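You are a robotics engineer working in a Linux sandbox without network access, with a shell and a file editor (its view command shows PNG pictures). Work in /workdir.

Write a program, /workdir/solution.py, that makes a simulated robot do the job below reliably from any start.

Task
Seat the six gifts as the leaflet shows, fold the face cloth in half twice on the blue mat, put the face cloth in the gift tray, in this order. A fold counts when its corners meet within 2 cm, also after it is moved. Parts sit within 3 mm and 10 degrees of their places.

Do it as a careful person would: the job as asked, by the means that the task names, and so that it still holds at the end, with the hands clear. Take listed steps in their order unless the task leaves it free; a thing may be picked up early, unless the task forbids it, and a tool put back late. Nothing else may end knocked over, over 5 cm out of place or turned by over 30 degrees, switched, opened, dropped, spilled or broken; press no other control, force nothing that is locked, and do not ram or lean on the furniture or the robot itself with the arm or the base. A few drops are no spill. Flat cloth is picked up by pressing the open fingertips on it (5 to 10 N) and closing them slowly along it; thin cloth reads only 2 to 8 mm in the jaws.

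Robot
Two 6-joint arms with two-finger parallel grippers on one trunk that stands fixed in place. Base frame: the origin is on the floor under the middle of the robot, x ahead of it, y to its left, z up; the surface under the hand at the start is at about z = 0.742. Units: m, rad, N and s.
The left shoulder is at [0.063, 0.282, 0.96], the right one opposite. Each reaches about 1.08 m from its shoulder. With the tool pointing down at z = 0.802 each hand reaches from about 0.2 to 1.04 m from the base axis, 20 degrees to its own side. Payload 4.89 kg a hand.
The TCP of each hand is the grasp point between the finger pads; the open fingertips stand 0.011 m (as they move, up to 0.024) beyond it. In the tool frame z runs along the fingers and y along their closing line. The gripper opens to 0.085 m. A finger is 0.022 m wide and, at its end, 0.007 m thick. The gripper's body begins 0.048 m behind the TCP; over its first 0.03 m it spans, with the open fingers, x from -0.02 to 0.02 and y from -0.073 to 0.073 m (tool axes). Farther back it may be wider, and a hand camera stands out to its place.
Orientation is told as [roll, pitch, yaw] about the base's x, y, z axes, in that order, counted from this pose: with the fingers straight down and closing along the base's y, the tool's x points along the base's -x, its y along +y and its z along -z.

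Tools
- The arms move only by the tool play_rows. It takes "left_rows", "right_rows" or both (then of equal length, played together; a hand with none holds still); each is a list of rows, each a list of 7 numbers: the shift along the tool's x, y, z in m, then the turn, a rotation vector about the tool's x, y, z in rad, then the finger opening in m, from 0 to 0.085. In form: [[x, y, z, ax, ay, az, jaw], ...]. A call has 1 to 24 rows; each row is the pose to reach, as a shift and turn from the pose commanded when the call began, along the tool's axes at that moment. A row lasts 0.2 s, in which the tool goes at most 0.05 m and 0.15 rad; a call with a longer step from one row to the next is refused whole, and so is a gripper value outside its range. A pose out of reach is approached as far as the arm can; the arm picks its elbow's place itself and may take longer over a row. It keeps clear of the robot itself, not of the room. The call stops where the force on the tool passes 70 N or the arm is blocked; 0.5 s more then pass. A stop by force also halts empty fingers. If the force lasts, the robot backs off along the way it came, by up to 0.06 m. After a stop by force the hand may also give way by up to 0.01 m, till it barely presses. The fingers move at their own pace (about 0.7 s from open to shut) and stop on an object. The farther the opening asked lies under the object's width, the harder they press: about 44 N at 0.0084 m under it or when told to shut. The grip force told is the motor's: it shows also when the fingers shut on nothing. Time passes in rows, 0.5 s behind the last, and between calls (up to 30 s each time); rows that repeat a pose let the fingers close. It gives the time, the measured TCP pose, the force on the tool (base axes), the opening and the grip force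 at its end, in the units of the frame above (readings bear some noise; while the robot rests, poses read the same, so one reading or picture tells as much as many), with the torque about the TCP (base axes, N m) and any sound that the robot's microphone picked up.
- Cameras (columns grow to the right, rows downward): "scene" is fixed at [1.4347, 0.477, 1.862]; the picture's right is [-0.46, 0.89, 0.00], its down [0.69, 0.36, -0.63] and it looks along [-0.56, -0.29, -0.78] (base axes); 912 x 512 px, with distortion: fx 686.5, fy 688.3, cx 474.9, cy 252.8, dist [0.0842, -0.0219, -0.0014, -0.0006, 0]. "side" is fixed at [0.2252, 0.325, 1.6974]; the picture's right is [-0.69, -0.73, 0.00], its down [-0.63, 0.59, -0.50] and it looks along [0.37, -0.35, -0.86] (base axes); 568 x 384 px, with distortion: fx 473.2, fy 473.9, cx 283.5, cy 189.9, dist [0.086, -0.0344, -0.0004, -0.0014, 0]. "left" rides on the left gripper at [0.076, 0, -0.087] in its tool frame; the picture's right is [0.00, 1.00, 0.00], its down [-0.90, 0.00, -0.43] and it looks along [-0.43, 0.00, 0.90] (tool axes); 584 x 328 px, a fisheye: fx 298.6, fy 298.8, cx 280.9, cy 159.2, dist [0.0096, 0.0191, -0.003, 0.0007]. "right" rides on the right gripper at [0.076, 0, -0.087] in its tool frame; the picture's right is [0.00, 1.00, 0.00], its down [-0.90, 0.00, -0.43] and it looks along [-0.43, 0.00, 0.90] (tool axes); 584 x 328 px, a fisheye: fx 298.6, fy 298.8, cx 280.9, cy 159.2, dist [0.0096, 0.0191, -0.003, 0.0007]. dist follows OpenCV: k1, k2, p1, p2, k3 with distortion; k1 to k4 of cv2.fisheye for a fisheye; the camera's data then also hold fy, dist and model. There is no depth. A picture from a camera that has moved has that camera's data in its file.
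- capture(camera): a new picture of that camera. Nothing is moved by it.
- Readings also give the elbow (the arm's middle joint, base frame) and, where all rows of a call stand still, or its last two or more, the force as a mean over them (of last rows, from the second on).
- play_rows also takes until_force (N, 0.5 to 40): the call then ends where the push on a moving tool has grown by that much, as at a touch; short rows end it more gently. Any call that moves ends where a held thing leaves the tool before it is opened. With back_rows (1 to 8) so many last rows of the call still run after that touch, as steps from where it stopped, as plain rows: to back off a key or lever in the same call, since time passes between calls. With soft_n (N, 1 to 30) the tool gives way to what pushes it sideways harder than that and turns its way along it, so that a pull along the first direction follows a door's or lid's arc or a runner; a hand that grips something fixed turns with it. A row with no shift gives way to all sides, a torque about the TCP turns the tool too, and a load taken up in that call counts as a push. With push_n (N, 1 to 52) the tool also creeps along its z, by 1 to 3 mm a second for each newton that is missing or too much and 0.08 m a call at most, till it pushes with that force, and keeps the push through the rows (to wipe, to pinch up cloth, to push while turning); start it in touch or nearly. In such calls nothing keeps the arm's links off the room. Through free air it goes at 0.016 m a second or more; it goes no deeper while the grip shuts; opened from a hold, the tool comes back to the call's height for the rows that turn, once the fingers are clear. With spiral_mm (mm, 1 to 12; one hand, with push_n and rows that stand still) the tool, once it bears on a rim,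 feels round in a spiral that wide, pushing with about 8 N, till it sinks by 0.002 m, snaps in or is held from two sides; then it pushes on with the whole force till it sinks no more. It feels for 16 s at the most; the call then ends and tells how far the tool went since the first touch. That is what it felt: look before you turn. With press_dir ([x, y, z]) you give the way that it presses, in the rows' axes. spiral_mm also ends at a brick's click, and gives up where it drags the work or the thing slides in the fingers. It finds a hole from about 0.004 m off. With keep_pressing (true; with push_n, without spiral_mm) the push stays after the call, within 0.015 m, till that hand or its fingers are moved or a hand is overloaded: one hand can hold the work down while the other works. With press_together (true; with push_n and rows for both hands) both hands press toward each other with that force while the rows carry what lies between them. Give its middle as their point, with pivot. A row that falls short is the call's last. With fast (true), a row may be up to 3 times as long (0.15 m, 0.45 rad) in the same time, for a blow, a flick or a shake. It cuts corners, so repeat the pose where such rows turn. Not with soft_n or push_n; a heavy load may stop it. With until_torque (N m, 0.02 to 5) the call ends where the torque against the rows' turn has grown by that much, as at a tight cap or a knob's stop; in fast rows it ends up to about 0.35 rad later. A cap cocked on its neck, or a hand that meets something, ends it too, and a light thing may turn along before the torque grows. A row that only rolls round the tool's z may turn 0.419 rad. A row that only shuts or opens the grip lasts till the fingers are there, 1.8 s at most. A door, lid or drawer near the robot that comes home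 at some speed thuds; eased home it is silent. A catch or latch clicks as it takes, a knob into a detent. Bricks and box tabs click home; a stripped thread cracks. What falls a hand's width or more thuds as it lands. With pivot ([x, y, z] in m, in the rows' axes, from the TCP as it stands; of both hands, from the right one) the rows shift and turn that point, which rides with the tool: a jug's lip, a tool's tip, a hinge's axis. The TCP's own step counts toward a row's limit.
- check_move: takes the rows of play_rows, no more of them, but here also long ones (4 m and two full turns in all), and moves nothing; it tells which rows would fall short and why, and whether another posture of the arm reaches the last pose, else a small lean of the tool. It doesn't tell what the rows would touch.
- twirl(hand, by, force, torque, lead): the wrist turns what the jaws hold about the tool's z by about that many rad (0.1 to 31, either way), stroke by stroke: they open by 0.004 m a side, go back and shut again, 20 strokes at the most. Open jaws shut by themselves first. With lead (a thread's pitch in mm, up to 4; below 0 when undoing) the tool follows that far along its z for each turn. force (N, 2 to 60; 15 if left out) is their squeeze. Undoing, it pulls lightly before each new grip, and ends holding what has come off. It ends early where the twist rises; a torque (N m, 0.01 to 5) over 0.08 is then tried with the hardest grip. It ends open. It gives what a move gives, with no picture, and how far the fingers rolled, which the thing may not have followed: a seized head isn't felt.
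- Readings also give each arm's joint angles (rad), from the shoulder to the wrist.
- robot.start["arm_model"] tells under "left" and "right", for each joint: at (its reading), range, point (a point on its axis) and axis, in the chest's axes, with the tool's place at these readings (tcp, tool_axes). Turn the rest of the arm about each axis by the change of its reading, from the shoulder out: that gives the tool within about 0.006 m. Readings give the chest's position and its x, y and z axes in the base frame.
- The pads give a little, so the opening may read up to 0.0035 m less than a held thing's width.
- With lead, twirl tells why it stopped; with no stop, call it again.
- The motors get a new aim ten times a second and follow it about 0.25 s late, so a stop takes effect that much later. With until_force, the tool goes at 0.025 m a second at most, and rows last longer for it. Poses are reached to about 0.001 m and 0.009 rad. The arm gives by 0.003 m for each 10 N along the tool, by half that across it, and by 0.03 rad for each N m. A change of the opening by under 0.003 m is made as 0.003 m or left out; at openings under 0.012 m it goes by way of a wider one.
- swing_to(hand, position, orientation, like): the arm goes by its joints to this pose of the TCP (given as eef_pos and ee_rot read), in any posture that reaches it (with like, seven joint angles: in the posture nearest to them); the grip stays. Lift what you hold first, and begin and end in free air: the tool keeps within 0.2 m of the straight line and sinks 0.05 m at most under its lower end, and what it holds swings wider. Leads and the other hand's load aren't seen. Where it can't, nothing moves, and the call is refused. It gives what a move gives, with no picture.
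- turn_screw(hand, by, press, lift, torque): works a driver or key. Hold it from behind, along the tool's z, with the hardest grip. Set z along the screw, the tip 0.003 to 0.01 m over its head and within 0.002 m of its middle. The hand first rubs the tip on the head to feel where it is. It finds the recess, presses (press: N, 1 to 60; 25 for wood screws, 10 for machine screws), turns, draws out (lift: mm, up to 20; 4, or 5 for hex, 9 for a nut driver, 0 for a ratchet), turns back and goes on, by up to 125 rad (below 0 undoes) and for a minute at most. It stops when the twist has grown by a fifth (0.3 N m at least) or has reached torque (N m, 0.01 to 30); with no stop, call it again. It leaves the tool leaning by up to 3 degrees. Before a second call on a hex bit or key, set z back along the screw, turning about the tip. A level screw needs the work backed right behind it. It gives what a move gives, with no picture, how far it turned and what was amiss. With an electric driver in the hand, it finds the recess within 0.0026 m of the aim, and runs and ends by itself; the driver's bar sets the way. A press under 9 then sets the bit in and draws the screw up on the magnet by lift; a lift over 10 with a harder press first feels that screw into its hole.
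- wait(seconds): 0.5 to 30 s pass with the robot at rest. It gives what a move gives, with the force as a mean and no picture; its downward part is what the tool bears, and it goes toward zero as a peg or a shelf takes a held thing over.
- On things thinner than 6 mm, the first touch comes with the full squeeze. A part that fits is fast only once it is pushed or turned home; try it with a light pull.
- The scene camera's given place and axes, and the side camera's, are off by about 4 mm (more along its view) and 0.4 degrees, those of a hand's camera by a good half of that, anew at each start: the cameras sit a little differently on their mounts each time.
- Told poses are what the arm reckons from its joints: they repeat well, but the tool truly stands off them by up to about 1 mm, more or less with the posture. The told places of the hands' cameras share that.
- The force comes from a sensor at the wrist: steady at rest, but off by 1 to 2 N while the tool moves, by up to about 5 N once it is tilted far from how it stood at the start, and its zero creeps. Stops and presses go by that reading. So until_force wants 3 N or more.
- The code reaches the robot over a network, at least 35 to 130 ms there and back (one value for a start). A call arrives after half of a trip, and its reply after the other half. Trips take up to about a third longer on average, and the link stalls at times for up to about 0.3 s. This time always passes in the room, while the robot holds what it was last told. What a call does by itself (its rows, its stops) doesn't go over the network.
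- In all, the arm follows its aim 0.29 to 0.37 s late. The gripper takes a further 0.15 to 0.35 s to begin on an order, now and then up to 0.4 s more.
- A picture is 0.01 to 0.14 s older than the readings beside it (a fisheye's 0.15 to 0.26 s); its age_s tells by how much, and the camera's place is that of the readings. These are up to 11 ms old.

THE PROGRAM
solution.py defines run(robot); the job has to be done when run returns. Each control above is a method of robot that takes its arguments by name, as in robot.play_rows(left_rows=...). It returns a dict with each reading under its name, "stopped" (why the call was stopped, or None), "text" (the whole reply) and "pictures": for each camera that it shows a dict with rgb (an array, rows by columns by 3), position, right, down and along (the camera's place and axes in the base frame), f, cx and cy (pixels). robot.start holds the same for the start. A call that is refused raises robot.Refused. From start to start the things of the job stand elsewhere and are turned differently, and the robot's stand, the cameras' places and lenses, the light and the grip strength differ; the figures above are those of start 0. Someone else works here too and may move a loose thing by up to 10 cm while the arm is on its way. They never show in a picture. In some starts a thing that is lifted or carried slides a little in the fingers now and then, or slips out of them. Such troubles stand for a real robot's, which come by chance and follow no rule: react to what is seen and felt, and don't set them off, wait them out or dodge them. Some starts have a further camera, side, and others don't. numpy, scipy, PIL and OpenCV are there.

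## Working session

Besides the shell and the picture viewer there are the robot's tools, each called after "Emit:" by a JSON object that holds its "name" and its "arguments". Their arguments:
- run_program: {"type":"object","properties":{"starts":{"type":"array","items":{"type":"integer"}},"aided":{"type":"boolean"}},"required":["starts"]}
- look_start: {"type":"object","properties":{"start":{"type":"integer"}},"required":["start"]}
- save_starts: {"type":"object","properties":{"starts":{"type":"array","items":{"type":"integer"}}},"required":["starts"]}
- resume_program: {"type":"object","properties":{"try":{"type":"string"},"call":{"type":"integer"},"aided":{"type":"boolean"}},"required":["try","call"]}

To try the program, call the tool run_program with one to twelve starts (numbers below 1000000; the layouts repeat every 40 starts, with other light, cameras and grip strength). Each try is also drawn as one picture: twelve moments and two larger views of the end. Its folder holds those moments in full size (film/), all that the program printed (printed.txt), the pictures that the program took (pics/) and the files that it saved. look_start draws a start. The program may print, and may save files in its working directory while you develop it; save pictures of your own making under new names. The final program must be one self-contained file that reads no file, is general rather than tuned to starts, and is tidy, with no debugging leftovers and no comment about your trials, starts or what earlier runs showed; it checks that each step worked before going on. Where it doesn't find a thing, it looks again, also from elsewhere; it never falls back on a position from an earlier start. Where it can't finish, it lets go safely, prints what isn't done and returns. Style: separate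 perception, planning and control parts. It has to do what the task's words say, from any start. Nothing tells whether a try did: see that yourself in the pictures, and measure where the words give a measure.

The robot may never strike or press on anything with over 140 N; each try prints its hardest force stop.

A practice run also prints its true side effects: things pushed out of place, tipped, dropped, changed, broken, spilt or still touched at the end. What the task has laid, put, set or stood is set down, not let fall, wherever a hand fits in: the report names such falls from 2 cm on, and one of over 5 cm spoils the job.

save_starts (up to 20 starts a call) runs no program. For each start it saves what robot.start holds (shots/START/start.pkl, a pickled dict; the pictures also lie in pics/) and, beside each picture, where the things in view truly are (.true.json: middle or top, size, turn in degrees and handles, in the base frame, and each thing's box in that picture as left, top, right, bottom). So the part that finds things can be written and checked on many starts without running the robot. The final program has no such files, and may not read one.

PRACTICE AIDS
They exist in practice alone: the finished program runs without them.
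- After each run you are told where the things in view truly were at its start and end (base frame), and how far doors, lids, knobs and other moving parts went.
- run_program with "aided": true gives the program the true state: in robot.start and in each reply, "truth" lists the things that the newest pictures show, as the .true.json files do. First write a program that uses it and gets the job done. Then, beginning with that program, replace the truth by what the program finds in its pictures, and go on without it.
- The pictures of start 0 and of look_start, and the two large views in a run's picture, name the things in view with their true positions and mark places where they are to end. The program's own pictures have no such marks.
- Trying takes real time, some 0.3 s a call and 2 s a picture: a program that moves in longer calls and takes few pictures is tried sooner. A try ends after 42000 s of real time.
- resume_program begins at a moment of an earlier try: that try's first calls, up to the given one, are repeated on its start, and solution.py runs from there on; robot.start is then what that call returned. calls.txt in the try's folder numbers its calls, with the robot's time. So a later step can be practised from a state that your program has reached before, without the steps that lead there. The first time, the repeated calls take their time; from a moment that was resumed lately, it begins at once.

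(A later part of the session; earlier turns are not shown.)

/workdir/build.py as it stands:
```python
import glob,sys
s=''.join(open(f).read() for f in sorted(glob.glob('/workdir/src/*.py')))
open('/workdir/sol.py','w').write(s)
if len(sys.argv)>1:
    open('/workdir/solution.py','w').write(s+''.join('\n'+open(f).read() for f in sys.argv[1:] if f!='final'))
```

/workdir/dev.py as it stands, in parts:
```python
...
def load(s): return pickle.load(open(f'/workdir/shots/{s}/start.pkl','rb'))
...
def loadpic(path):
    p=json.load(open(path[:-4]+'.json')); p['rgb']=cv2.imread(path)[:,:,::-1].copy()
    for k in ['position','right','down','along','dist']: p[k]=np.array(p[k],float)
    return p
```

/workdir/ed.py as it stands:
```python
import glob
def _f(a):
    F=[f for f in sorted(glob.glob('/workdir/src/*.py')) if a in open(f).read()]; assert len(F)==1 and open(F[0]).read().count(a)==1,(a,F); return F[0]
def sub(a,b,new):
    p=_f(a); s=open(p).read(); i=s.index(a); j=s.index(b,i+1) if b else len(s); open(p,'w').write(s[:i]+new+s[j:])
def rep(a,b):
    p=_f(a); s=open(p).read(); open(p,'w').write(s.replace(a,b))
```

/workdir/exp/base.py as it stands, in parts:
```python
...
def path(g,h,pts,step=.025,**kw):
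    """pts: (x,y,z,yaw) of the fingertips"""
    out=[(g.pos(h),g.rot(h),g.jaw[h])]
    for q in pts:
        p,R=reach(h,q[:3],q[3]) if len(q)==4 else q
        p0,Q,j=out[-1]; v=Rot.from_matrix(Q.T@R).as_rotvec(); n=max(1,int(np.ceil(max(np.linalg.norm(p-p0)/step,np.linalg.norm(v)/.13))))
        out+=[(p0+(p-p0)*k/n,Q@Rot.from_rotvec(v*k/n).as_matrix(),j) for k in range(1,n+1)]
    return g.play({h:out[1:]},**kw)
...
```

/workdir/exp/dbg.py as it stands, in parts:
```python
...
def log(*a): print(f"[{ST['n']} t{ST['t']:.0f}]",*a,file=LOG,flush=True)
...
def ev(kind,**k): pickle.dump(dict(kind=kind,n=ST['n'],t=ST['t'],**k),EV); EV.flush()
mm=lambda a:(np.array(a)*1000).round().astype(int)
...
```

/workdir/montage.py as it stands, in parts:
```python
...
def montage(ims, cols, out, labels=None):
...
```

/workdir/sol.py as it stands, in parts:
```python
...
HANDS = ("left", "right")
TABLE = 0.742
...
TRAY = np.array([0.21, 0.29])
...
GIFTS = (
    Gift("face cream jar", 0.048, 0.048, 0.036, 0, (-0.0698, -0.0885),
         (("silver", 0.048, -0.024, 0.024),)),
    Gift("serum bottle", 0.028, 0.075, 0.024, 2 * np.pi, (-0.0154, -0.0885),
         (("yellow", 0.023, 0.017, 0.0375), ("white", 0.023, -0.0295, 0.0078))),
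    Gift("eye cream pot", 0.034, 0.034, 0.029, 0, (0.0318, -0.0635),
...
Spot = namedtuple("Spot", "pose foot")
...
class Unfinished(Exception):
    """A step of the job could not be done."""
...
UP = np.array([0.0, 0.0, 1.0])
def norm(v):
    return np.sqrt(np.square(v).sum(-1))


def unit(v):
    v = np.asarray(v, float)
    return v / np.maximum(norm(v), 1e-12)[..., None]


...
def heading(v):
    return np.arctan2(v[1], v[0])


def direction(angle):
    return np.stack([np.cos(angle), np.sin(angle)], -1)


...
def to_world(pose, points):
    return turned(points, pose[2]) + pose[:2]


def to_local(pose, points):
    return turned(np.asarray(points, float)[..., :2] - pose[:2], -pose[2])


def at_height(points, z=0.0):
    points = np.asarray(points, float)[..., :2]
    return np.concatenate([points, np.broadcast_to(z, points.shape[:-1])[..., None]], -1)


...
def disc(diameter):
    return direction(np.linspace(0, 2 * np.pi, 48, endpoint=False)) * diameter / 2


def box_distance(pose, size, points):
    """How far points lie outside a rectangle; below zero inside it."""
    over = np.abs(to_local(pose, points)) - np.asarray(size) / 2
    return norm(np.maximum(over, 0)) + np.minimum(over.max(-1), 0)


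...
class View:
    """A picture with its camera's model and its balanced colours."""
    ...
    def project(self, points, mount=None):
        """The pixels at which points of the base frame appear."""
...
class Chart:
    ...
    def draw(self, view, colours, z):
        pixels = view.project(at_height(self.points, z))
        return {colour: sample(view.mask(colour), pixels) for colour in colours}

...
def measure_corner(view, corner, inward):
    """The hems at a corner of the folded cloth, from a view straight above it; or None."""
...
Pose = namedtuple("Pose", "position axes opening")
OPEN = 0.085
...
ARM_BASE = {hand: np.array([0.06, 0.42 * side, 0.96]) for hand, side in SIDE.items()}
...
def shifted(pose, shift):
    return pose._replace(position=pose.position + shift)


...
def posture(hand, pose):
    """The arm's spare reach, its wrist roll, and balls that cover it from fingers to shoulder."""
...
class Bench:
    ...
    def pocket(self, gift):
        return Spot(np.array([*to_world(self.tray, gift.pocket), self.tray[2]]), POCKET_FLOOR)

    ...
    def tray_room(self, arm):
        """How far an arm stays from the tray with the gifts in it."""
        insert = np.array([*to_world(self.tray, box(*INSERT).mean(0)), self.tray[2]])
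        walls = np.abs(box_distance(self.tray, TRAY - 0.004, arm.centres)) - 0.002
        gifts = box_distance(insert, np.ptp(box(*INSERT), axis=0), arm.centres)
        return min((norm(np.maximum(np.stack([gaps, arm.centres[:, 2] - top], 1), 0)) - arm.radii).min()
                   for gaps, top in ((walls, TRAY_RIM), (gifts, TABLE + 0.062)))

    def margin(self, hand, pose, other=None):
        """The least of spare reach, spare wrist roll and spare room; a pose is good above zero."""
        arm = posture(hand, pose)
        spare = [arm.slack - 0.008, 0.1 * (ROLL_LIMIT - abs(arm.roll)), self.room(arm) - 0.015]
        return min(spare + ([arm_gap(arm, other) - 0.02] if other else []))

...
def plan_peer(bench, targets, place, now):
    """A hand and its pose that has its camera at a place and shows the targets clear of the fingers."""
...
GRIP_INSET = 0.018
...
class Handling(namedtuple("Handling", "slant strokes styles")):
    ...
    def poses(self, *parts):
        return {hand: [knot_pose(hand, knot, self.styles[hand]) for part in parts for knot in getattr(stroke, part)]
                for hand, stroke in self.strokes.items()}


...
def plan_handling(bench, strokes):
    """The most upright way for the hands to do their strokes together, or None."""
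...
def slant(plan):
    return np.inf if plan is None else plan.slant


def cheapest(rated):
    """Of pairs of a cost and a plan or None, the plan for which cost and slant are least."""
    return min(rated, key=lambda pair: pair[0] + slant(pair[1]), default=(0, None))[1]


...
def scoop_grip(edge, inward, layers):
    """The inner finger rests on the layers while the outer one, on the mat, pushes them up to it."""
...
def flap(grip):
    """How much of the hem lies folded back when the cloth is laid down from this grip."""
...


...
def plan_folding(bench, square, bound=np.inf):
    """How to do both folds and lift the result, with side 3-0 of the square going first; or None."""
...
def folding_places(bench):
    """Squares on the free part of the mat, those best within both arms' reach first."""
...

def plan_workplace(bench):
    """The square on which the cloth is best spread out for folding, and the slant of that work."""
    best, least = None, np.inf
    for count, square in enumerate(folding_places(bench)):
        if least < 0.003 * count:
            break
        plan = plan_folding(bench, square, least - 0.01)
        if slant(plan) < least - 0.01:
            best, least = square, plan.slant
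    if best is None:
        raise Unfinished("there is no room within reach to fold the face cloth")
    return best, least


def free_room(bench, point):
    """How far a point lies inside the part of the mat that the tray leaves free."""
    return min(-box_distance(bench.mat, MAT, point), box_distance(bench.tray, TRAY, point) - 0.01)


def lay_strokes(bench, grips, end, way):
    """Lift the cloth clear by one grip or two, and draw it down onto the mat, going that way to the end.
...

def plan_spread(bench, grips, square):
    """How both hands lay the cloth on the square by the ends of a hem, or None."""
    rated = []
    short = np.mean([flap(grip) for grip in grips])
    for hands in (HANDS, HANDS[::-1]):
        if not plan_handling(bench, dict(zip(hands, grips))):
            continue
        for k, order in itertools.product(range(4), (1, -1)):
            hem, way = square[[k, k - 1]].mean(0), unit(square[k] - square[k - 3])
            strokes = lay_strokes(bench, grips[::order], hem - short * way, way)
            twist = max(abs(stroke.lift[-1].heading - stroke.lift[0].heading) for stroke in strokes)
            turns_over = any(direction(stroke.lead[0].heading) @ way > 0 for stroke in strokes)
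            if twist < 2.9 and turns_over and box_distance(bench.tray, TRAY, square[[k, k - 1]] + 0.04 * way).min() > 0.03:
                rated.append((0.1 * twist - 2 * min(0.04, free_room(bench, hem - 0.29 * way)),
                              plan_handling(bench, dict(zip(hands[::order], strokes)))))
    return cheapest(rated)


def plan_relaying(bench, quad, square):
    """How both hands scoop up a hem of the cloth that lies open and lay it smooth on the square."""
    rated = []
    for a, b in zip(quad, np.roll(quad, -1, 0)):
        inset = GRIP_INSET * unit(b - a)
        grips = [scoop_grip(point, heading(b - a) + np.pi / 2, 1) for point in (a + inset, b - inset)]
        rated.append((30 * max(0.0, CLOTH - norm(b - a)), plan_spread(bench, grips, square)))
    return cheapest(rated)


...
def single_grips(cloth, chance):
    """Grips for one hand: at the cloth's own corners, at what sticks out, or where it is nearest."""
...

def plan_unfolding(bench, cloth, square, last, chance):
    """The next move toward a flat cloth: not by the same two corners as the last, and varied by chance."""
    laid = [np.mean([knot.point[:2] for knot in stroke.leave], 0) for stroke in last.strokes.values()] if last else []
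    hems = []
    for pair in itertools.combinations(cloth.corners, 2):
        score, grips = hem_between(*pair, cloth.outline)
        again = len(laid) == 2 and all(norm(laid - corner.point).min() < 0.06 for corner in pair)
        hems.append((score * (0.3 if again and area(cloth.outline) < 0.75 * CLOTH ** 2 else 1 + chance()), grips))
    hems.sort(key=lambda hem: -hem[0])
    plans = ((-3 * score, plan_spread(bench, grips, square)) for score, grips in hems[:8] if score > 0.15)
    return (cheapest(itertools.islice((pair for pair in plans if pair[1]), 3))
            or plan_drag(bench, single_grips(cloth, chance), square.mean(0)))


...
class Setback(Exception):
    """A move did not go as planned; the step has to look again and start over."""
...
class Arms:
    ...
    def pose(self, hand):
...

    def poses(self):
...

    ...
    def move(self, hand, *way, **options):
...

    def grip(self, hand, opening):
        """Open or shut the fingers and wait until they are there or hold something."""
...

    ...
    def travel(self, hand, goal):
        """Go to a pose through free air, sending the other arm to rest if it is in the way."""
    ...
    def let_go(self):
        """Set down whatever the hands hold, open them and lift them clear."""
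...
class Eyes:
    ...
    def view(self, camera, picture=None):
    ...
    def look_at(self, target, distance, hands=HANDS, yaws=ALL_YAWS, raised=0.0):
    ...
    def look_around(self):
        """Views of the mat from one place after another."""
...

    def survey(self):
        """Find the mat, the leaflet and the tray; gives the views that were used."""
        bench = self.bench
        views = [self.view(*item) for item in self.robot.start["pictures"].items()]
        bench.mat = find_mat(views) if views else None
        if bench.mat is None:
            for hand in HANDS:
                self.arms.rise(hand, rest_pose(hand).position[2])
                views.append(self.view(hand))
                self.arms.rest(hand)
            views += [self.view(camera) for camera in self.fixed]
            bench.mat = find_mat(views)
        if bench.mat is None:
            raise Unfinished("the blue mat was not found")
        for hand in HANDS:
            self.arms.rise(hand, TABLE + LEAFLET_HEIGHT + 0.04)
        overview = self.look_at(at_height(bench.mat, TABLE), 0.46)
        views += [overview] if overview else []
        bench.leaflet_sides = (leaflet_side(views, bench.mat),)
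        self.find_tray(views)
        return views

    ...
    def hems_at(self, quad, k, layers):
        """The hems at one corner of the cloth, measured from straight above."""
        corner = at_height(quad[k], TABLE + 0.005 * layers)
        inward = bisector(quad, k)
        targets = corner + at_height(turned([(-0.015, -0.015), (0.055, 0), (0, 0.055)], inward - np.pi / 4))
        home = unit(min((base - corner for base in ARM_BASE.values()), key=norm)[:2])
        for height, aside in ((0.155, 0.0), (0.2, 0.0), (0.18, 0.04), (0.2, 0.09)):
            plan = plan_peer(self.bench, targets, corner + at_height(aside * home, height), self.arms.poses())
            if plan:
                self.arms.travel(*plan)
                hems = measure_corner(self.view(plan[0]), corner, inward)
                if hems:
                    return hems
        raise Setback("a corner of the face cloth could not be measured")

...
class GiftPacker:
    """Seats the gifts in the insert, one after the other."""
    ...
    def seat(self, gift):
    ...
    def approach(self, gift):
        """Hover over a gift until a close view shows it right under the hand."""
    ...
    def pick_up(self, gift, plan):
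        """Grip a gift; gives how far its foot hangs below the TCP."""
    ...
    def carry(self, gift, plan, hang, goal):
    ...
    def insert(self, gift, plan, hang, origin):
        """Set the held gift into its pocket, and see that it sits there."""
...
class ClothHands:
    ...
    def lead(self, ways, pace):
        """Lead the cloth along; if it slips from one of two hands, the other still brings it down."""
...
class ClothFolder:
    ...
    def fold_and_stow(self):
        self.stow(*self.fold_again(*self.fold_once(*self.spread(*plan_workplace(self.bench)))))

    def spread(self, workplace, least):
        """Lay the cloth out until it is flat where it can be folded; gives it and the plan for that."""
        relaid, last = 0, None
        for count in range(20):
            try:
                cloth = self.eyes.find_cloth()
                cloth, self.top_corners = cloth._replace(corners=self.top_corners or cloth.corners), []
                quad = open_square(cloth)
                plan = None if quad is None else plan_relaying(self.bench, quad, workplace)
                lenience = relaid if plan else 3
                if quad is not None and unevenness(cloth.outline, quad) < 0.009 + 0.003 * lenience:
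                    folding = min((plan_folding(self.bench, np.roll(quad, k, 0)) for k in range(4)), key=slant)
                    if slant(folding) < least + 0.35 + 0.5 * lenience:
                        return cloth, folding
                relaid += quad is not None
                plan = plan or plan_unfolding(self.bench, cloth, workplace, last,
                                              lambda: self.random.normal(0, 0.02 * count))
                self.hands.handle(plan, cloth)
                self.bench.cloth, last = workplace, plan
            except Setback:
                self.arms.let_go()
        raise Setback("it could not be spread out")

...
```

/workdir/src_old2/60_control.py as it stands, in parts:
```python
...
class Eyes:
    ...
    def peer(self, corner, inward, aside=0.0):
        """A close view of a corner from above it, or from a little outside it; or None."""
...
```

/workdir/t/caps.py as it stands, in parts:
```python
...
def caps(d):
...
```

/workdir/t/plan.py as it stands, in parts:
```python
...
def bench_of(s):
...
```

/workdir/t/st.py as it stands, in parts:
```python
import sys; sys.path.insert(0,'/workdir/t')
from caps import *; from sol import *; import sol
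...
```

```bash
cd /workdir && cat > /tmp/e.py <<'EOF'
import sys; sys.path.insert(0,'/workdir')
from ed import *
sub('def plan_workplace(bench):','def free_room','''def plan_workplaces(bench):
    """Squares on which the cloth can be spread out for folding, the best first, and that one's slant."""
    found = []
    for count, square in enumerate(folding_places(bench)):
        if found and count > max(300 * found[0][0], 400 - 80 * len(found)):
            break
        bound = min([np.inf] + [least for least, other in found if same_place(square, other)]) - 0.01
        plan = plan_folding(bench, square, bound) if bound > 0 else None
        if slant(plan) < bound:
            found = [pair for pair in found if not same_place(square, pair[1])] + [(plan.slant, square)]
            found.sort(key=lambda pair: pair[0])
    if not found:
        raise Unfinished("there is no room within reach to fold the face cloth")
    return [square for least, square in found[:6] if least < found[0][0] + 1], found[0][0]


def same_place(square, other):
    return norm(square[:, None] - other).min(1).max() < 0.06


''')
sub('def plan_spread(bench, grips, square):','def plan_relaying','''def plan_spread(bench, grips, squares):
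    """How both hands lay the cloth by the ends of a hem on the first square that allows it, or None."""
    short = np.mean([flap(grip) for grip in grips])
    pairings = [hands for hands in (HANDS, HANDS[::-1]) if plan_handling(bench, dict(zip(hands, grips)))]
    for square in squares:
        rated = []
        for hands, k, order in itertools.product(pairings, range(4), (1, -1)):
            hem, way = square[[k, k - 1]], unit(square[k] - square[k - 3])
            strokes = lay_strokes(bench, grips[::order], hem.mean(0) - short * way, way)
            twist = max(abs(stroke.lift[-1].heading - stroke.lift[0].heading) for stroke in strokes)
            turns_over = any(direction(stroke.lead[0].heading) @ way > 0 for stroke in strokes)
            if twist < 2.9 and turns_over and box_distance(bench.tray, TRAY, hem + 0.04 * way).min() > 0.025:
                rated.append((0.1 * twist - 2 * min(0.04, free_room(bench, hem.mean(0) - 0.29 * way)),
                              plan_handling(bench, dict(zip(hands[::order], strokes)))))
        if cheapest(rated):
            return cheapest(rated)
    return None


''')
rep('''def plan_relaying(bench, quad, square):
    """How both hands scoop up a hem of the cloth that lies open and lay it smooth on the square."""''','''def plan_relaying(bench, quad, squares):
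    """How both hands scoop up a hem of the cloth that lies open and lay it smooth on a square."""''')
rep("CLOTH - norm(b - a)), plan_spread(bench, grips, square)))","CLOTH - norm(b - a)), plan_spread(bench, grips, squares)))")
rep("def plan_unfolding(bench, cloth, square, last, chance):","def plan_unfolding(bench, cloth, squares, last, chance):")
rep("plan_spread(bench, grips, square)) for score","plan_spread(bench, grips, squares)) for score")
rep("single_grips(cloth, chance), square.mean(0)))","single_grips(cloth, chance), squares[0].mean(0)))")
rep("plan_workplace(self.bench)","plan_workplaces(self.bench)")
rep("def spread(self, workplace, least):","def spread(self, workplaces, least):")
rep("quad, workplace)\n","quad, workplaces)\n")
rep("cloth, workplace, last,","cloth, workplaces, last,")
rep("last = workplace, plan","last = workplaces[0], plan")
EOF
python /tmp/e.py; python build.py; cat > t/wp2.py <<'EOF'
import sys; sys.path.insert(0,'/workdir/t')
from plan import *
from multiprocessing import Pool
def one(s):
    b=bench_of(s); t0=time.time(); W,l=plan_workplaces(b); t=time.time()-t0; o=[]; w=W[0]
    for a,e in zip(w,np.roll(w,-1,0)):
        i=GRIP_INSET*unit(e-a); G=[scoop_grip(p,heading(e-a)+np.pi/2,1) for p in (a+i,e-i)]; o.append('%.1f'%slant(plan_spread(b,G,W)))
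    return '%d: %.1f n%d %s %ds %ds'%(s,l,len(W),'/'.join(o).replace('inf','-').replace('0.',''),t,time.time()-t0-t)
print(' | '.join(Pool(2).map(one,range(40))))
EOF
python t/wp2.py
```

```text
0: 0.0 n5 1/1/1/0 7s 1s | 1: 0.0 n5 -/1/3/0 3s 1s | 2: 0.0 n5 -/-/3/0 5s 1s | 3: 0.0 n5 1/-/3/0 7s 1s | 4: 0.0 n5 1/1/3/0 4s 1s | 5: 0.1 n4 -/-/-/1 20s 0s | 6: 0.0 n5 -/3/1/0 5s 1s | 7: 0.0 n5 6/8/3/0 7s 1s | 8: 0.0 n5 -/3/1/0 5s 1s | 9: 0.0 n5 -/1/0/0 2s 1s | 10: 0.0 n5 -/-/1/0 5s 0s | 11: 0.0 n4 -/5/1/1 6s 1s | 12: 0.0 n5 1/-/-/1 3s 1s | 13: 0.0 n5 -/6/-/0 4s 3s | 14: 0.0 n5 1/-/-/1 3s 2s | 15: 0.0 n5 1/0/3/0 3s 2s | 16: 0.0 n5 1/1/1/0 4s 2s | 17: 0.0 n4 3/1/1/0 3s 1s | 18: 0.0 n5 -/-/1/0 3s 0s | 19: 0.0 n4 1/4/1/0 5s 1s | 20: 0.0 n5 1/1/1/0 6s 1s | 21: 0.0 n5 -/-/-/3 14s 2s | 22: 0.6 n3 3/-/-/4 26s 0s | 23: 0.0 n5 4/1/1/0 4s 1s | 24: 0.0 n5 6/3/1/0 5s 1s | 25: 0.1 n4 -/-/-/1 4s 1s | 26: 0.0 n5 3/-/-/1 6s 1s | 27: 0.0 n4 -/3/1/0 4s 1s | 28: 0.0 n5 5/1/1/0 7s 1s | 29: 0.0 n5 6/1/1/0 4s 1s | 30: 0.0 n5 -/0/1/0 3s 1s | 31: 0.0 n4 -/-/-/1 5s 0s | 32: 0.0 n5 3/-/1/0 3s 1s | 33: 0.0 n5 1/-/1/0 3s 1s | 34: 0.0 n5 1/1/1/0 2s 1s | 35: 0.0 n5 3/3/1/1 5s 1s | 36: 0.0 n5 1/5/1/0 10s 1s | 37: 0.0 n4 3/1/1/0 3s 1s | 38: 0.0 n5 3/-/-/0 8s 3s | 39: 0.0 n5 -/3/1/0 3s 1s
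```

```bash
cd /workdir && cat > exp/g0.py <<'EOF'
RNG=np.random.default_rng()
def true_of(g,near):
    T=TR.get('guest soap' if 'soap' in g.name else g.name); return min(T,key=lambda t:norm(t['centre'][:2]-near[:2]))
def drop(s,g,plan,hang):
    b,A,h=s.bench,s.arms,plan.hand; pk=b.pocket(g); u=RNG.random()
    p=pk.pose[:2]+RNG.normal(0,.012,2) if u<.3 else to_world(b.tray,(RNG.uniform(-.115,.07),RNG.uniform(-.11,-.02))) if u<.7 else to_world(b.tray,(RNG.uniform(-.13,-.07),RNG.uniform(-.06,.08)))
    s.carry(g,plan,hang,pk); now=A.pose(h)
    for _ in range(30):
        ax=now.axes@Rotation.from_rotvec([RNG.uniform(-.5,.5),RNG.uniform(-.95,.5),RNG.uniform(-1,1)]).as_matrix(); P=Pose(at_height(p,TABLE+.095),ax,now.opening)
        if b.margin(h,P)>0 and b.tray_room(posture(h,P))>0: A.move(h,shifted(now,UP*.02),P); break
    A.grip(h,OPEN); A.move(h,shifted(A.pose(h),UP*.06)); return p
EOF
cat > exp/g1.py <<'EOF'
def sa(s):
    for g in [GIFTS[k] for k in RNG.permutation(6)]:
        try:
            if RNG.random()<.25: s.seat(g); continue
            plan,stage=s.approach(g); hang=s.pick_up(g,plan); p=drop(s,g,plan,hang); s.eyes.view('scene'); c=np.array(true_of(g,p)['centre']); N=[]
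            for turn in (0,-1.7,1.7):
                s.eyes.look_at(c,.22,[plan.hand],heading(c-ARM_BASE[plan.hand])+turn+np.array([-.3,0,.3]),.1) and N.append(ST['n'])
            t=true_of(g,c); ev('drop',g=GIFTS.index(g),views=N,true=t,seated=[GIFTS.index(x) for x in s.bench.seated],loose={GIFTS.index(x):tuple(v) for x,v in s.bench.loose.items()}); log('DROP',g.name,mm(to_local(s.bench.tray,t['centre'])),t['tilt'],t['foot_top_z'])
            s.bench.loose[g]=Spot(np.array([*t['centre'][:2],np.radians(t['yaw'])]),t['foot_top_z'][1]-g.height)
        except (Setback,Unfinished) as e: log('skip',e); s.arms.let_go()
    raise Unfinished('end')
GiftPacker.seat_all=sa
EOF
python build.py exp/dbg.py exp/g0.py exp/g1.py
```

```text
(no output)
```

Emit:
{"name": "run_program", "arguments": {"starts": [260,263,264,268,269,274], "aided": true}}

```text
start 260: the program ran to its end; ended at 260 s after 114 calls; force stops 0; side effects: none; picture: runs/052_start260/film.png
truly, at the start (base frame, m): gift tray middle [0.445, 0.05, 0.759], turned -179.0 degrees; face cream jar middle [0.601, -0.12, 0.76], turned 54.0 degrees; serum bottle middle [0.785, -0.156, 0.754], turned -17.0 degrees; eye cream pot middle [0.492, -0.164, 0.756], turned -162.0 degrees; lip balm pot middle [0.673, -0.215, 0.756], turned 123.0 degrees; guest soap middle [0.643, 0.006, 0.754], turned -142.0 degrees; guest soap middle [0.715, 0.082, 0.754], turned 130.0 degrees; face cloth middle [0.856, 0.003, 0.769], its own corners [[0.925, 0.024, 0.745], [0.817, -0.013, 0.745], [0.75, -0.032, 0.745], [0.89, -0.053, 0.767]], 25% lying open; blue mat top [0.657, -0.037, 0.742], turned 175.0 degrees; gift tray top [0.446, -0.003, 0.746], turned -179.0 degrees; gift leaflet middle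 [0.554, -0.375, 0.873], turned 170.0 degrees
truly, at the end (base frame, m): gift tray middle [0.445, 0.049, 0.759], turned -179.0 degrees; face cream jar middle [0.512, 0.14, 0.784], turned 55.0 degrees; serum bottle middle [0.392, 0.065, 0.781], turned -149.0 degrees; eye cream pot middle [0.442, -0.148, 0.756], turned -165.0 degrees; lip balm pot middle [0.525, 0.139, 0.816], turned 119.0 degrees; guest soap middle [0.367, 0.111, 0.778], turned -179.0 degrees; guest soap middle [0.587, 0.022, 0.757], turned -14.0 degrees; face cloth middle [0.856, 0.003, 0.769], its own corners [[0.925, 0.024, 0.745], [0.817, -0.013, 0.745], [0.75, -0.032, 0.745], [0.89, -0.053, 0.767]], 25% lying open; blue mat top [0.657, -0.037, 0.742], turned 175.0 degrees; gift tray top [0.446, -0.004, 0.746], turned -179.0 degrees; gift leaflet middle [0.554, -0.375, 0.873], turned 170.0 degrees
Not done: end

start 263: the program ran to its end; ended at 229 s after 106 calls; force stops 0; side effects: none; picture: runs/052_start263/film.png
truly, at the start (base frame, m): gift tray middle [0.363, -0.057, 0.759], turned 178.0 degrees; face cream jar middle [0.619, -0.235, 0.76], turned 145.0 degrees; serum bottle middle [0.65, 0.059, 0.754], turned 150.0 degrees; eye cream pot middle [0.517, -0.075, 0.756], turned -99.0 degrees; lip balm pot middle [0.558, 0.084, 0.756], turned 130.0 degrees; guest soap middle [0.544, -0.159, 0.754], turned 21.0 degrees; guest soap middle [0.457, 0.138, 0.754], turned 76.0 degrees; face cloth middle [0.831, -0.016, 0.768], its own corners [[0.903, 0.014, 0.745], [0.793, -0.038, 0.747], [0.721, -0.065, 0.745], [0.887, -0.052, 0.774]], 25% lying open; blue mat top [0.615, -0.066, 0.742], turned -179.0 degrees; gift tray top [0.361, -0.11, 0.746],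 turned 178.0 degrees; gift leaflet middle [0.497, -0.417, 0.873], turned -179.0 degrees; boxed perfume middle [0.778, -0.653, 0.925], turned 98.0 degrees; boxed perfume middle [0.852, -0.651, 0.925], turned 95.0 degrees
truly, at the end (base frame, m): gift tray middle [0.363, -0.057, 0.759], turned 178.0 degrees; face cream jar middle [0.643, -0.156, 0.76], turned 145.0 degrees; serum bottle middle [0.416, -0.06, 0.758], turned -82.0 degrees; eye cream pot middle [0.383, 0.017, 0.786], turned -84.0 degrees; lip balm pot middle [0.336, 0.058, 0.78], turned 128.0 degrees; guest soap middle [0.429, 0.056, 0.788], turned 49.0 degrees; guest soap middle [0.301, 0.054, 0.789], turned -87.0 degrees; face cloth middle [0.831, -0.016, 0.768], its own corners [[0.903, 0.014, 0.745], [0.793, -0.038, 0.747], [0.721, -0.065, 0.745], [0.887, -0.052, 0.774]], 25% lying open; blue mat top [0.615, -0.066, 0.742], turned -179.0 degrees; gift tray top [0.361, -0.11, 0.746], turned 178.0 degrees; gift leaflet middle [0.497, -0.417, 0.873], turned -179.0 degrees
Not done: end

start 264: the program ran to its end; ended at 274 s after 121 calls; force stops 0; side effects: none; picture: runs/052_start264/film.png
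truly, at the start (base frame, m): gift tray middle [0.435, -0.147, 0.759], turned 177.0 degrees; face cream jar middle [0.646, -0.302, 0.76], turned -173.0 degrees; serum bottle middle [0.629, -0.177, 0.754], turned -63.0 degrees; eye cream pot middle [0.579, -0.295, 0.756], turned 98.0 degrees; lip balm pot middle [0.767, -0.027, 0.756], turned -23.0 degrees; guest soap middle [0.441, -0.346, 0.754], turned -151.0 degrees; guest soap middle [0.683, -0.078, 0.754], turned -71.0 degrees; face cloth middle [0.924, -0.258, 0.766], its own corners [[1.001, -0.268, 0.745], [0.881, -0.281, 0.749], [0.8, -0.268, 0.745], [0.956, -0.301, 0.787]], 26% lying open; blue mat top [0.677, -0.219, 0.742], turned 172.0 degrees; gift tray top [0.432, -0.2, 0.746], turned 177.0 degrees; gift leaflet middle [0.568, -0.545, 0.873], turned 171.0 degrees; boxed perfume middle [0.749, -0.824, 0.925], turned 89.0 degrees
truly, at the end (base frame, m): gift tray middle [0.435, -0.147, 0.759], turned 177.0 degrees; face cream jar middle [0.605, -0.232, 0.76], turned -25.0 degrees; serum bottle middle [0.494, -0.228, 0.76], turned -132.0 degrees; eye cream pot middle [0.407, -0.082, 0.78], turned 95.0 degrees; lip balm pot middle [0.516, -0.148, 0.76], turned -2.0 degrees; guest soap middle [0.362, -0.08, 0.778], turned 176.0 degrees; guest soap middle [0.562, -0.163, 0.757], turned -12.0 degrees; face cloth middle [0.924, -0.258, 0.766], its own corners [[1.001, -0.268, 0.745], [0.881, -0.281, 0.749], [0.8, -0.268, 0.745], [0.956, -0.301, 0.787]], 26% lying open; blue mat top [0.677, -0.219, 0.742], turned 172.0 degrees; gift tray top [0.432, -0.2, 0.746], turned 177.0 degrees; gift leaflet middle [0.568, -0.545, 0.873], turned 171.0 degrees
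Not done: end

start 268: the program ran to its end; ended at 205 s after 96 calls; force stops 0; side effects: none; picture: runs/052_start268/film.png
truly, at the start (base frame, m): gift tray middle [0.394, -0.163, 0.759], turned 176.0 degrees; face cream jar middle [0.607, 0.041, 0.76], turned -123.0 degrees; serum bottle middle [0.626, -0.073, 0.754], turned 33.0 degrees; eye cream pot middle [0.696, -0.131, 0.756], turned 144.0 degrees; lip balm pot middle [0.653, -0.202, 0.756], turned 110.0 degrees; guest soap middle [0.588, -0.151, 0.754], turned -124.0 degrees; guest soap middle [0.735, 0.045, 0.754], turned -17.0 degrees; face cloth middle [0.892, -0.152, 0.768], its own corners [[0.96, -0.117, 0.745], [0.848, -0.168, 0.748], [0.778, -0.185, 0.745], [0.932, -0.207, 0.745]], 23% lying open; blue mat top [0.638, -0.138, 0.742], turned 177.0 degrees; gift tray top [0.39, -0.216, 0.746], turned 176.0 degrees; gift leaflet middle [0.563, -0.474, 0.873], turned 174.0 degrees
truly, at the end (base frame, m): gift tray middle [0.394, -0.163, 0.759], turned 176.0 degrees; face cream jar middle [0.534, -0.081, 0.77], turned -145.0 degrees; serum bottle middle [0.626, -0.073, 0.754], turned 33.0 degrees; eye cream pot middle [0.704, -0.194, 0.756], turned 153.0 degrees; lip balm pot middle [0.594, -0.088, 0.756], turned -76.0 degrees; guest soap middle [0.472, -0.173, 0.766], turned 167.0 degrees; guest soap middle [0.325, -0.044, 0.778], turned -4.0 degrees; face cloth middle [0.892, -0.152, 0.768], its own corners [[0.96, -0.117, 0.745], [0.848, -0.168, 0.748], [0.778, -0.185, 0.745], [0.932, -0.207, 0.745]], 23% lying open; blue mat top [0.638, -0.138, 0.742], turned 177.0 degrees; gift tray top [0.39, -0.216, 0.746], turned 176.0 degrees; gift leaflet middle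 [0.563, -0.474, 0.873], turned 174.0 degrees
Not done: end

start 269: the program ran to its end; ended at 256 s after 105 calls; force stops 0; side effects: none; picture: runs/052_start269/film.png
truly, at the start (base frame, m): gift tray middle [0.402, -0.085, 0.759], turned -172.0 degrees; face cream jar middle [0.61, 0.016, 0.76], turned 19.0 degrees; serum bottle middle [0.492, 0.136, 0.754], turned -78.0 degrees; eye cream pot middle [0.655, -0.073, 0.756], turned 106.0 degrees; lip balm pot middle [0.588, -0.115, 0.756], turned -57.0 degrees; guest soap middle [0.626, -0.221, 0.754], turned -58.0 degrees; guest soap middle [0.4, 0.125, 0.754], turned -132.0 degrees; face cloth middle [0.881, -0.038, 0.767], its own corners [[0.947, 0.0, 0.745], [0.843, -0.067, 0.746], [0.774, -0.092, 0.745], [0.931, -0.086, 0.76]], 24% lying open; blue mat top [0.642, -0.045, 0.742], turned -178.0 degrees; gift tray top [0.409, -0.137, 0.746], turned -172.0 degrees; gift leaflet middle [0.522, -0.397, 0.873], turned 179.0 degrees
truly, at the end (base frame, m): gift tray middle [0.403, -0.089, 0.759], turned -171.0 degrees; face cream jar middle [0.457, -0.115, 0.77], turned -82.0 degrees; serum bottle middle [0.379, -0.016, 0.788], turned -154.0 degrees; eye cream pot middle [0.655, -0.073, 0.756], turned 106.0 degrees; lip balm pot middle [0.436, -0.026, 0.79], turned -83.0 degrees; guest soap middle [0.313, -0.004, 0.787], turned 8.0 degrees; guest soap middle [0.313, 0.029, 0.797], turned -172.0 degrees; face cloth middle [0.881, -0.038, 0.767], its own corners [[0.947, 0.0, 0.745], [0.843, -0.067, 0.746], [0.774, -0.092, 0.745], [0.931, -0.086, 0.76]], 24% lying open; blue mat top [0.642, -0.045, 0.742], turned -178.0 degrees; gift tray top [0.411, -0.141, 0.746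], turned -171.0 degrees; gift leaflet middle [0.522, -0.397, 0.873], turned 179.0 degrees
Not done: end

start 274: the program ran to its end; ended at 282 s after 126 calls; force stops 0; side effects: none; picture: runs/052_start274/film.png
truly, at the start (base frame, m): gift tray middle [0.462, -0.065, 0.759], turned -173.0 degrees; face cream jar middle [0.542, -0.305, 0.76], turned -6.0 degrees; serum bottle middle [0.787, -0.038, 0.754], turned -7.0 degrees; eye cream pot middle [0.681, -0.084, 0.756], turned -19.0 degrees; lip balm pot middle [0.689, -0.019, 0.756], turned -168.0 degrees; guest soap middle [0.753, -0.185, 0.754], turned 15.0 degrees; guest soap middle [0.647, 0.05, 0.754], turned 25.0 degrees; face cloth middle [0.924, -0.044, 0.768], its own corners [[0.985, 0.009, 0.745], [0.892, -0.073, 0.746], [0.836, -0.112, 0.745], [0.984, -0.079, 0.751]], 23% lying open; blue mat top [0.702, -0.117, 0.742], turned -177.0 degrees; gift tray top [0.469, -0.118, 0.746], turned -173.0 degrees; gift leaflet middle [0.698, -0.446, 0.873], turned -177.0 degrees; boxed perfume middle [0.884, -0.699, 0.925], turned 99.0 degrees; boxed perfume middle [0.958, -0.694, 0.925], turned 97.0 degrees
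truly, at the end (base frame, m): gift tray middle [0.462, -0.065, 0.759], turned -173.0 degrees; face cream jar middle [0.634, 0.027, 0.76], turned -151.0 degrees; serum bottle middle [0.627, -0.062, 0.754], turned 20.0 degrees; eye cream pot middle [0.578, 0.036, 0.759], turned -84.0 degrees; lip balm pot middle [0.519, 0.03, 0.78], turned 108.0 degrees; guest soap middle [0.378, -0.012, 0.778], turned 7.0 degrees; guest soap middle [0.372, 0.038, 0.778], turned 7.0 degrees; face cloth middle [0.924, -0.044, 0.768], its own corners [[0.985, 0.009, 0.745], [0.892, -0.073, 0.746], [0.836, -0.112, 0.745], [0.984, -0.079, 0.751]], 23% lying open; blue mat top [0.702, -0.117, 0.742], turned -177.0 degrees; gift tray top [0.469, -0.118, 0.746], turned -173.0 degrees
Not done: end
```

```bash
cd /workdir
cat > t/drops.py <<'EOF'
import sys; sys.path.insert(0,'/workdir/t')
from caps import *; from sol import *
np.set_printoptions(precision=3,suppress=True,linewidth=200)
def evs(d):
    f=open(d+'/ev.pkl','rb'); o=[]
    while True:
        try: o.append(pickle.load(f))
        except EOFError: return o
def drops(run='052'):
    o=[]
    for d in sorted(glob.glob('/workdir/runs/%s*'%run)):
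        C,F=caps(d); X={c['n']:(c,f) for c,f in zip(C,F)}
        o+=[dict(e,name=d[-3:]+':%d'%e['n'],caps=[X[n] for n in e['views']]) for e in evs(d) if e['kind']=='drop']
    return o
def views(e): return [View(loadpic(f),None,c['mount'],c['width']) for c,f in e['caps']]
def crop(v,c,px,r=.036,draw=None):
    c=np.array(c); u=v.project(c); R=r*v.picture['f']/norm(c-v.origin); k=px/2/R; M=np.array([[k,0,px/2-k*u[0]],[0,k,px/2-k*u[1]]])
    im=cv2.warpAffine(np.ascontiguousarray(v.picture['rgb'][...,::-1]),M,(px,px),flags=cv2.INTER_CUBIC)
    if draw: draw(im,lambda P:v.project(P)*k+M[:,2])
    return im
if __name__=='__main__':
    D=sorted(drops(),key=lambda e:e['g']); ims=[]
    for e in D:
        I=[crop(v,e['true']['centre'],117,.046 if e['g']<2 else .032) for v in views(e)]; ims.append(np.hstack((I+[I[0]*0]*3)[:3]))
    montage(ims,5,'v/m0.png',['%s t%d'%(e['name'],e['true']['tilt']) for e in D])
EOF
python t/drops.py; grep -h skip runs/052*/log.txt
```

```text
[91 t216] skip the eye cream pot is not in the fingers
[51 t126] skip the face cream jar is not in the fingers
[83 t187] skip a finger met something
[91 t198] skip the eye cream pot is not in the fingers
[78 t197] skip the sea salt soap did not go into its pocket
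[101 t247] skip no hand can take the eye cream pot
[103 t238] skip the face cream jar did not go into its pocket
```

View /workdir/v/m0.png

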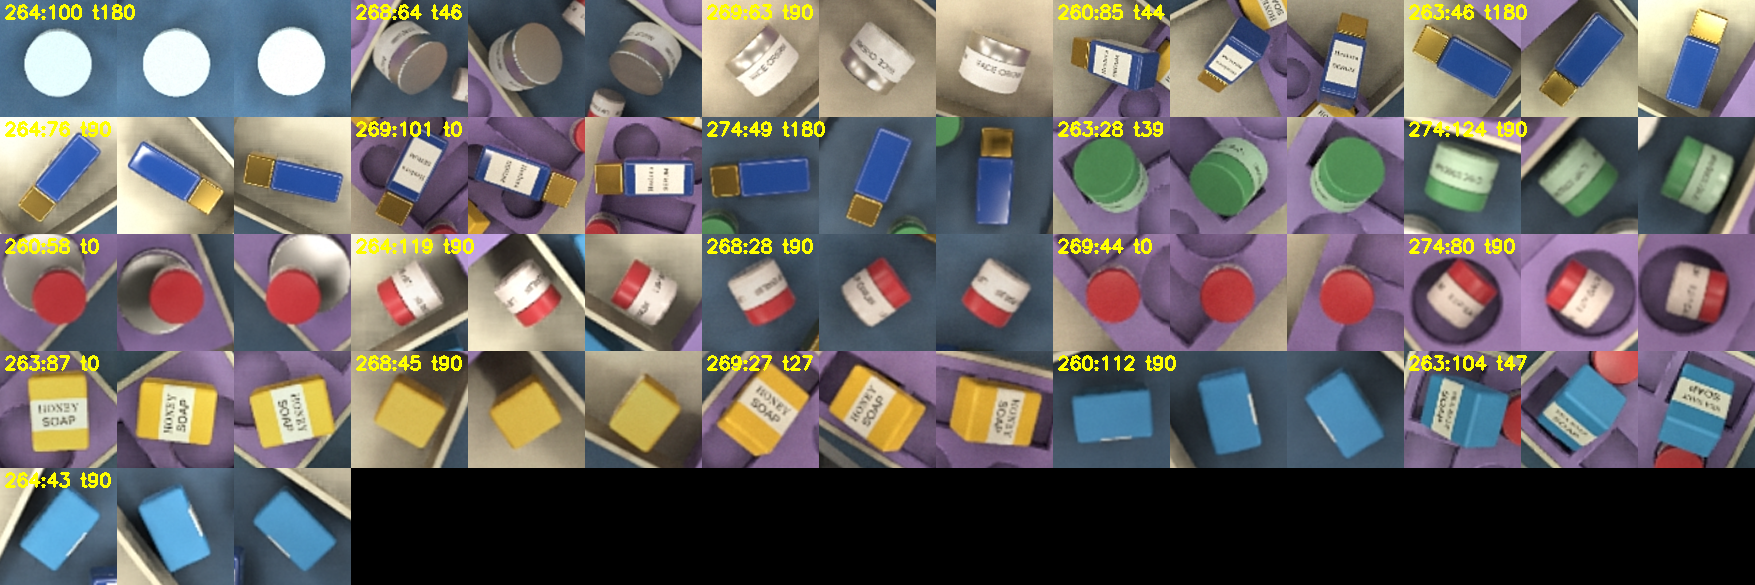

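```bash
cd /workdir && cat > /tmp/e.py <<'EOF'
import sys; sys.path.insert(0,'/workdir')
from ed import *
rep('''    def survey(self):''','''    def peer(self, targets, place):
        """A view of some points with a hand's camera at a place, or None."""
        plan = plan_peer(self.bench, targets, place, self.arms.poses())
        with suppress(Setback):
            if plan:
                self.arms.travel(*plan)
                return self.view(plan[0])
        return None

    def circle(self, point):
        """Slanted views of a point from up to four sides."""
        targets = point + at_height(disc(0.06)[::12])
        nearest = heading(min((base - point for base in ARM_BASE.values()), key=norm))
        tries = ((self.peer(targets, point + at_height(out * direction(nearest + side), 0.18))
                  for out in (0.15, 0.1, 0.05)) for side in (2.3, 0.8, -0.8, -2.3))
        return list(filter(None, (next(filter(None, views), None) for views in tries)))

    def survey(self):''')
sub('''            plan = plan_peer(self.bench, targets, corner + at_height(aside * home, height), self.arms.poses())''','        raise Setback("a corner of','''            view = self.peer(targets, corner + at_height(aside * home, height))
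            hems = view and measure_corner(view, corner, inward)
            if hems:
                return hems
''')
s=open('exp/g1.py').read()
a=s.index("            for turn in (0,-1.7"); b=s.index("            t=true_of(g,c)")
s=s[:a]+"            n0=ST['n']; list(itertools.islice(s.eyes.look_around(),len(s.eyes.fixed)+2)); c=np.array(true_of(g,p)['centre']); n1=ST['n']; s.eyes.circle(c+RNG.normal(0,.005,3)); N=(n0,n1,ST['n'])\n"+s[b:]
s=s.replace("s.eyes.view('scene'); c=np.array(true_of(g,p)['centre']); N=[]","").replace("RNG.random()<.25","g is not GIFTS[0] and RNG.random()<.25")
open('exp/g1.py','w').write(s)
s=open('t/drops.py').read().replace("caps=[X[n] for n in e['views']]","caps=[X[n] for n in X if e['views'][1]<n<=e['views'][2]],far=[X[n] for n in X if e['views'][0]<n<=e['views'][1]]").replace("'052'","'053'").replace("def views(e): ","def views(e,k='caps'): ").replace("for c,f in e['caps']]","for c,f in e[k]]").replace("(I+[I[0]*0]*3)[:3]","(I+[I[0]*0]*3)[:4]").replace("117","88")
open('t/drops.py','w').write(s)
EOF
python /tmp/e.py; python build.py exp/dbg.py exp/g0.py exp/g1.py; grep -h -B4 "skip.*not in the f" runs/052*/log.txt | cut -c1-160
```

```text
[69 t166] serum bottle right [1.571 0.    0.    0.02 ]  err [ 0.6 -0.1] -0deg foot 0.742 tilt 0
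[85 t200] DROP serum bottle [ 53 -17] 44 [0.746, 0.816]
[88 t210] eye cream pot left [0.    0.    3.142 0.02 ]  err [0.2 0.2] 0deg foot 0.742 tilt 0
[91 t216] seat !! the eye cream pot is not in the fingers [(0.0289, 0.0), (0.0853, 0.0)]
[91 t216] skip the eye cream pot is not in the fingers
--
[28 t85] DROP eye cream pot [-22 -71] 39 [0.764, 0.81]
[30 t88] serum bottle left [3.142 0.    0.    0.02 ]  err [0.1 0.5] -1deg foot 0.742 tilt 0
[46 t118] DROP serum bottle [-54   0] 180 [0.746, 0.77]
[48 t121] face cream jar left [0.524 0.    2.618 0.02 ]  err [-0.7 -0.6] 0deg foot 0.742 tilt 0
[51 t126] skip the face cream jar is not in the fingers
--
[79 t180]    seated err [ 0.2 -0.2] 0deg foot 0.766 tilt 0
[81 t183] serum bottle left [1.571 0.    0.    0.02 ]  err [ 0.4 -0.4] -0deg foot 0.742 tilt 0
[83 t187] skip a finger met something
[88 t193] eye cream pot left [1.571 0.    3.142 0.02 ]  err [-0.2  0. ] 0deg foot 0.742 tilt 0
[91 t198] skip the eye cream pot is not in the fingers
```

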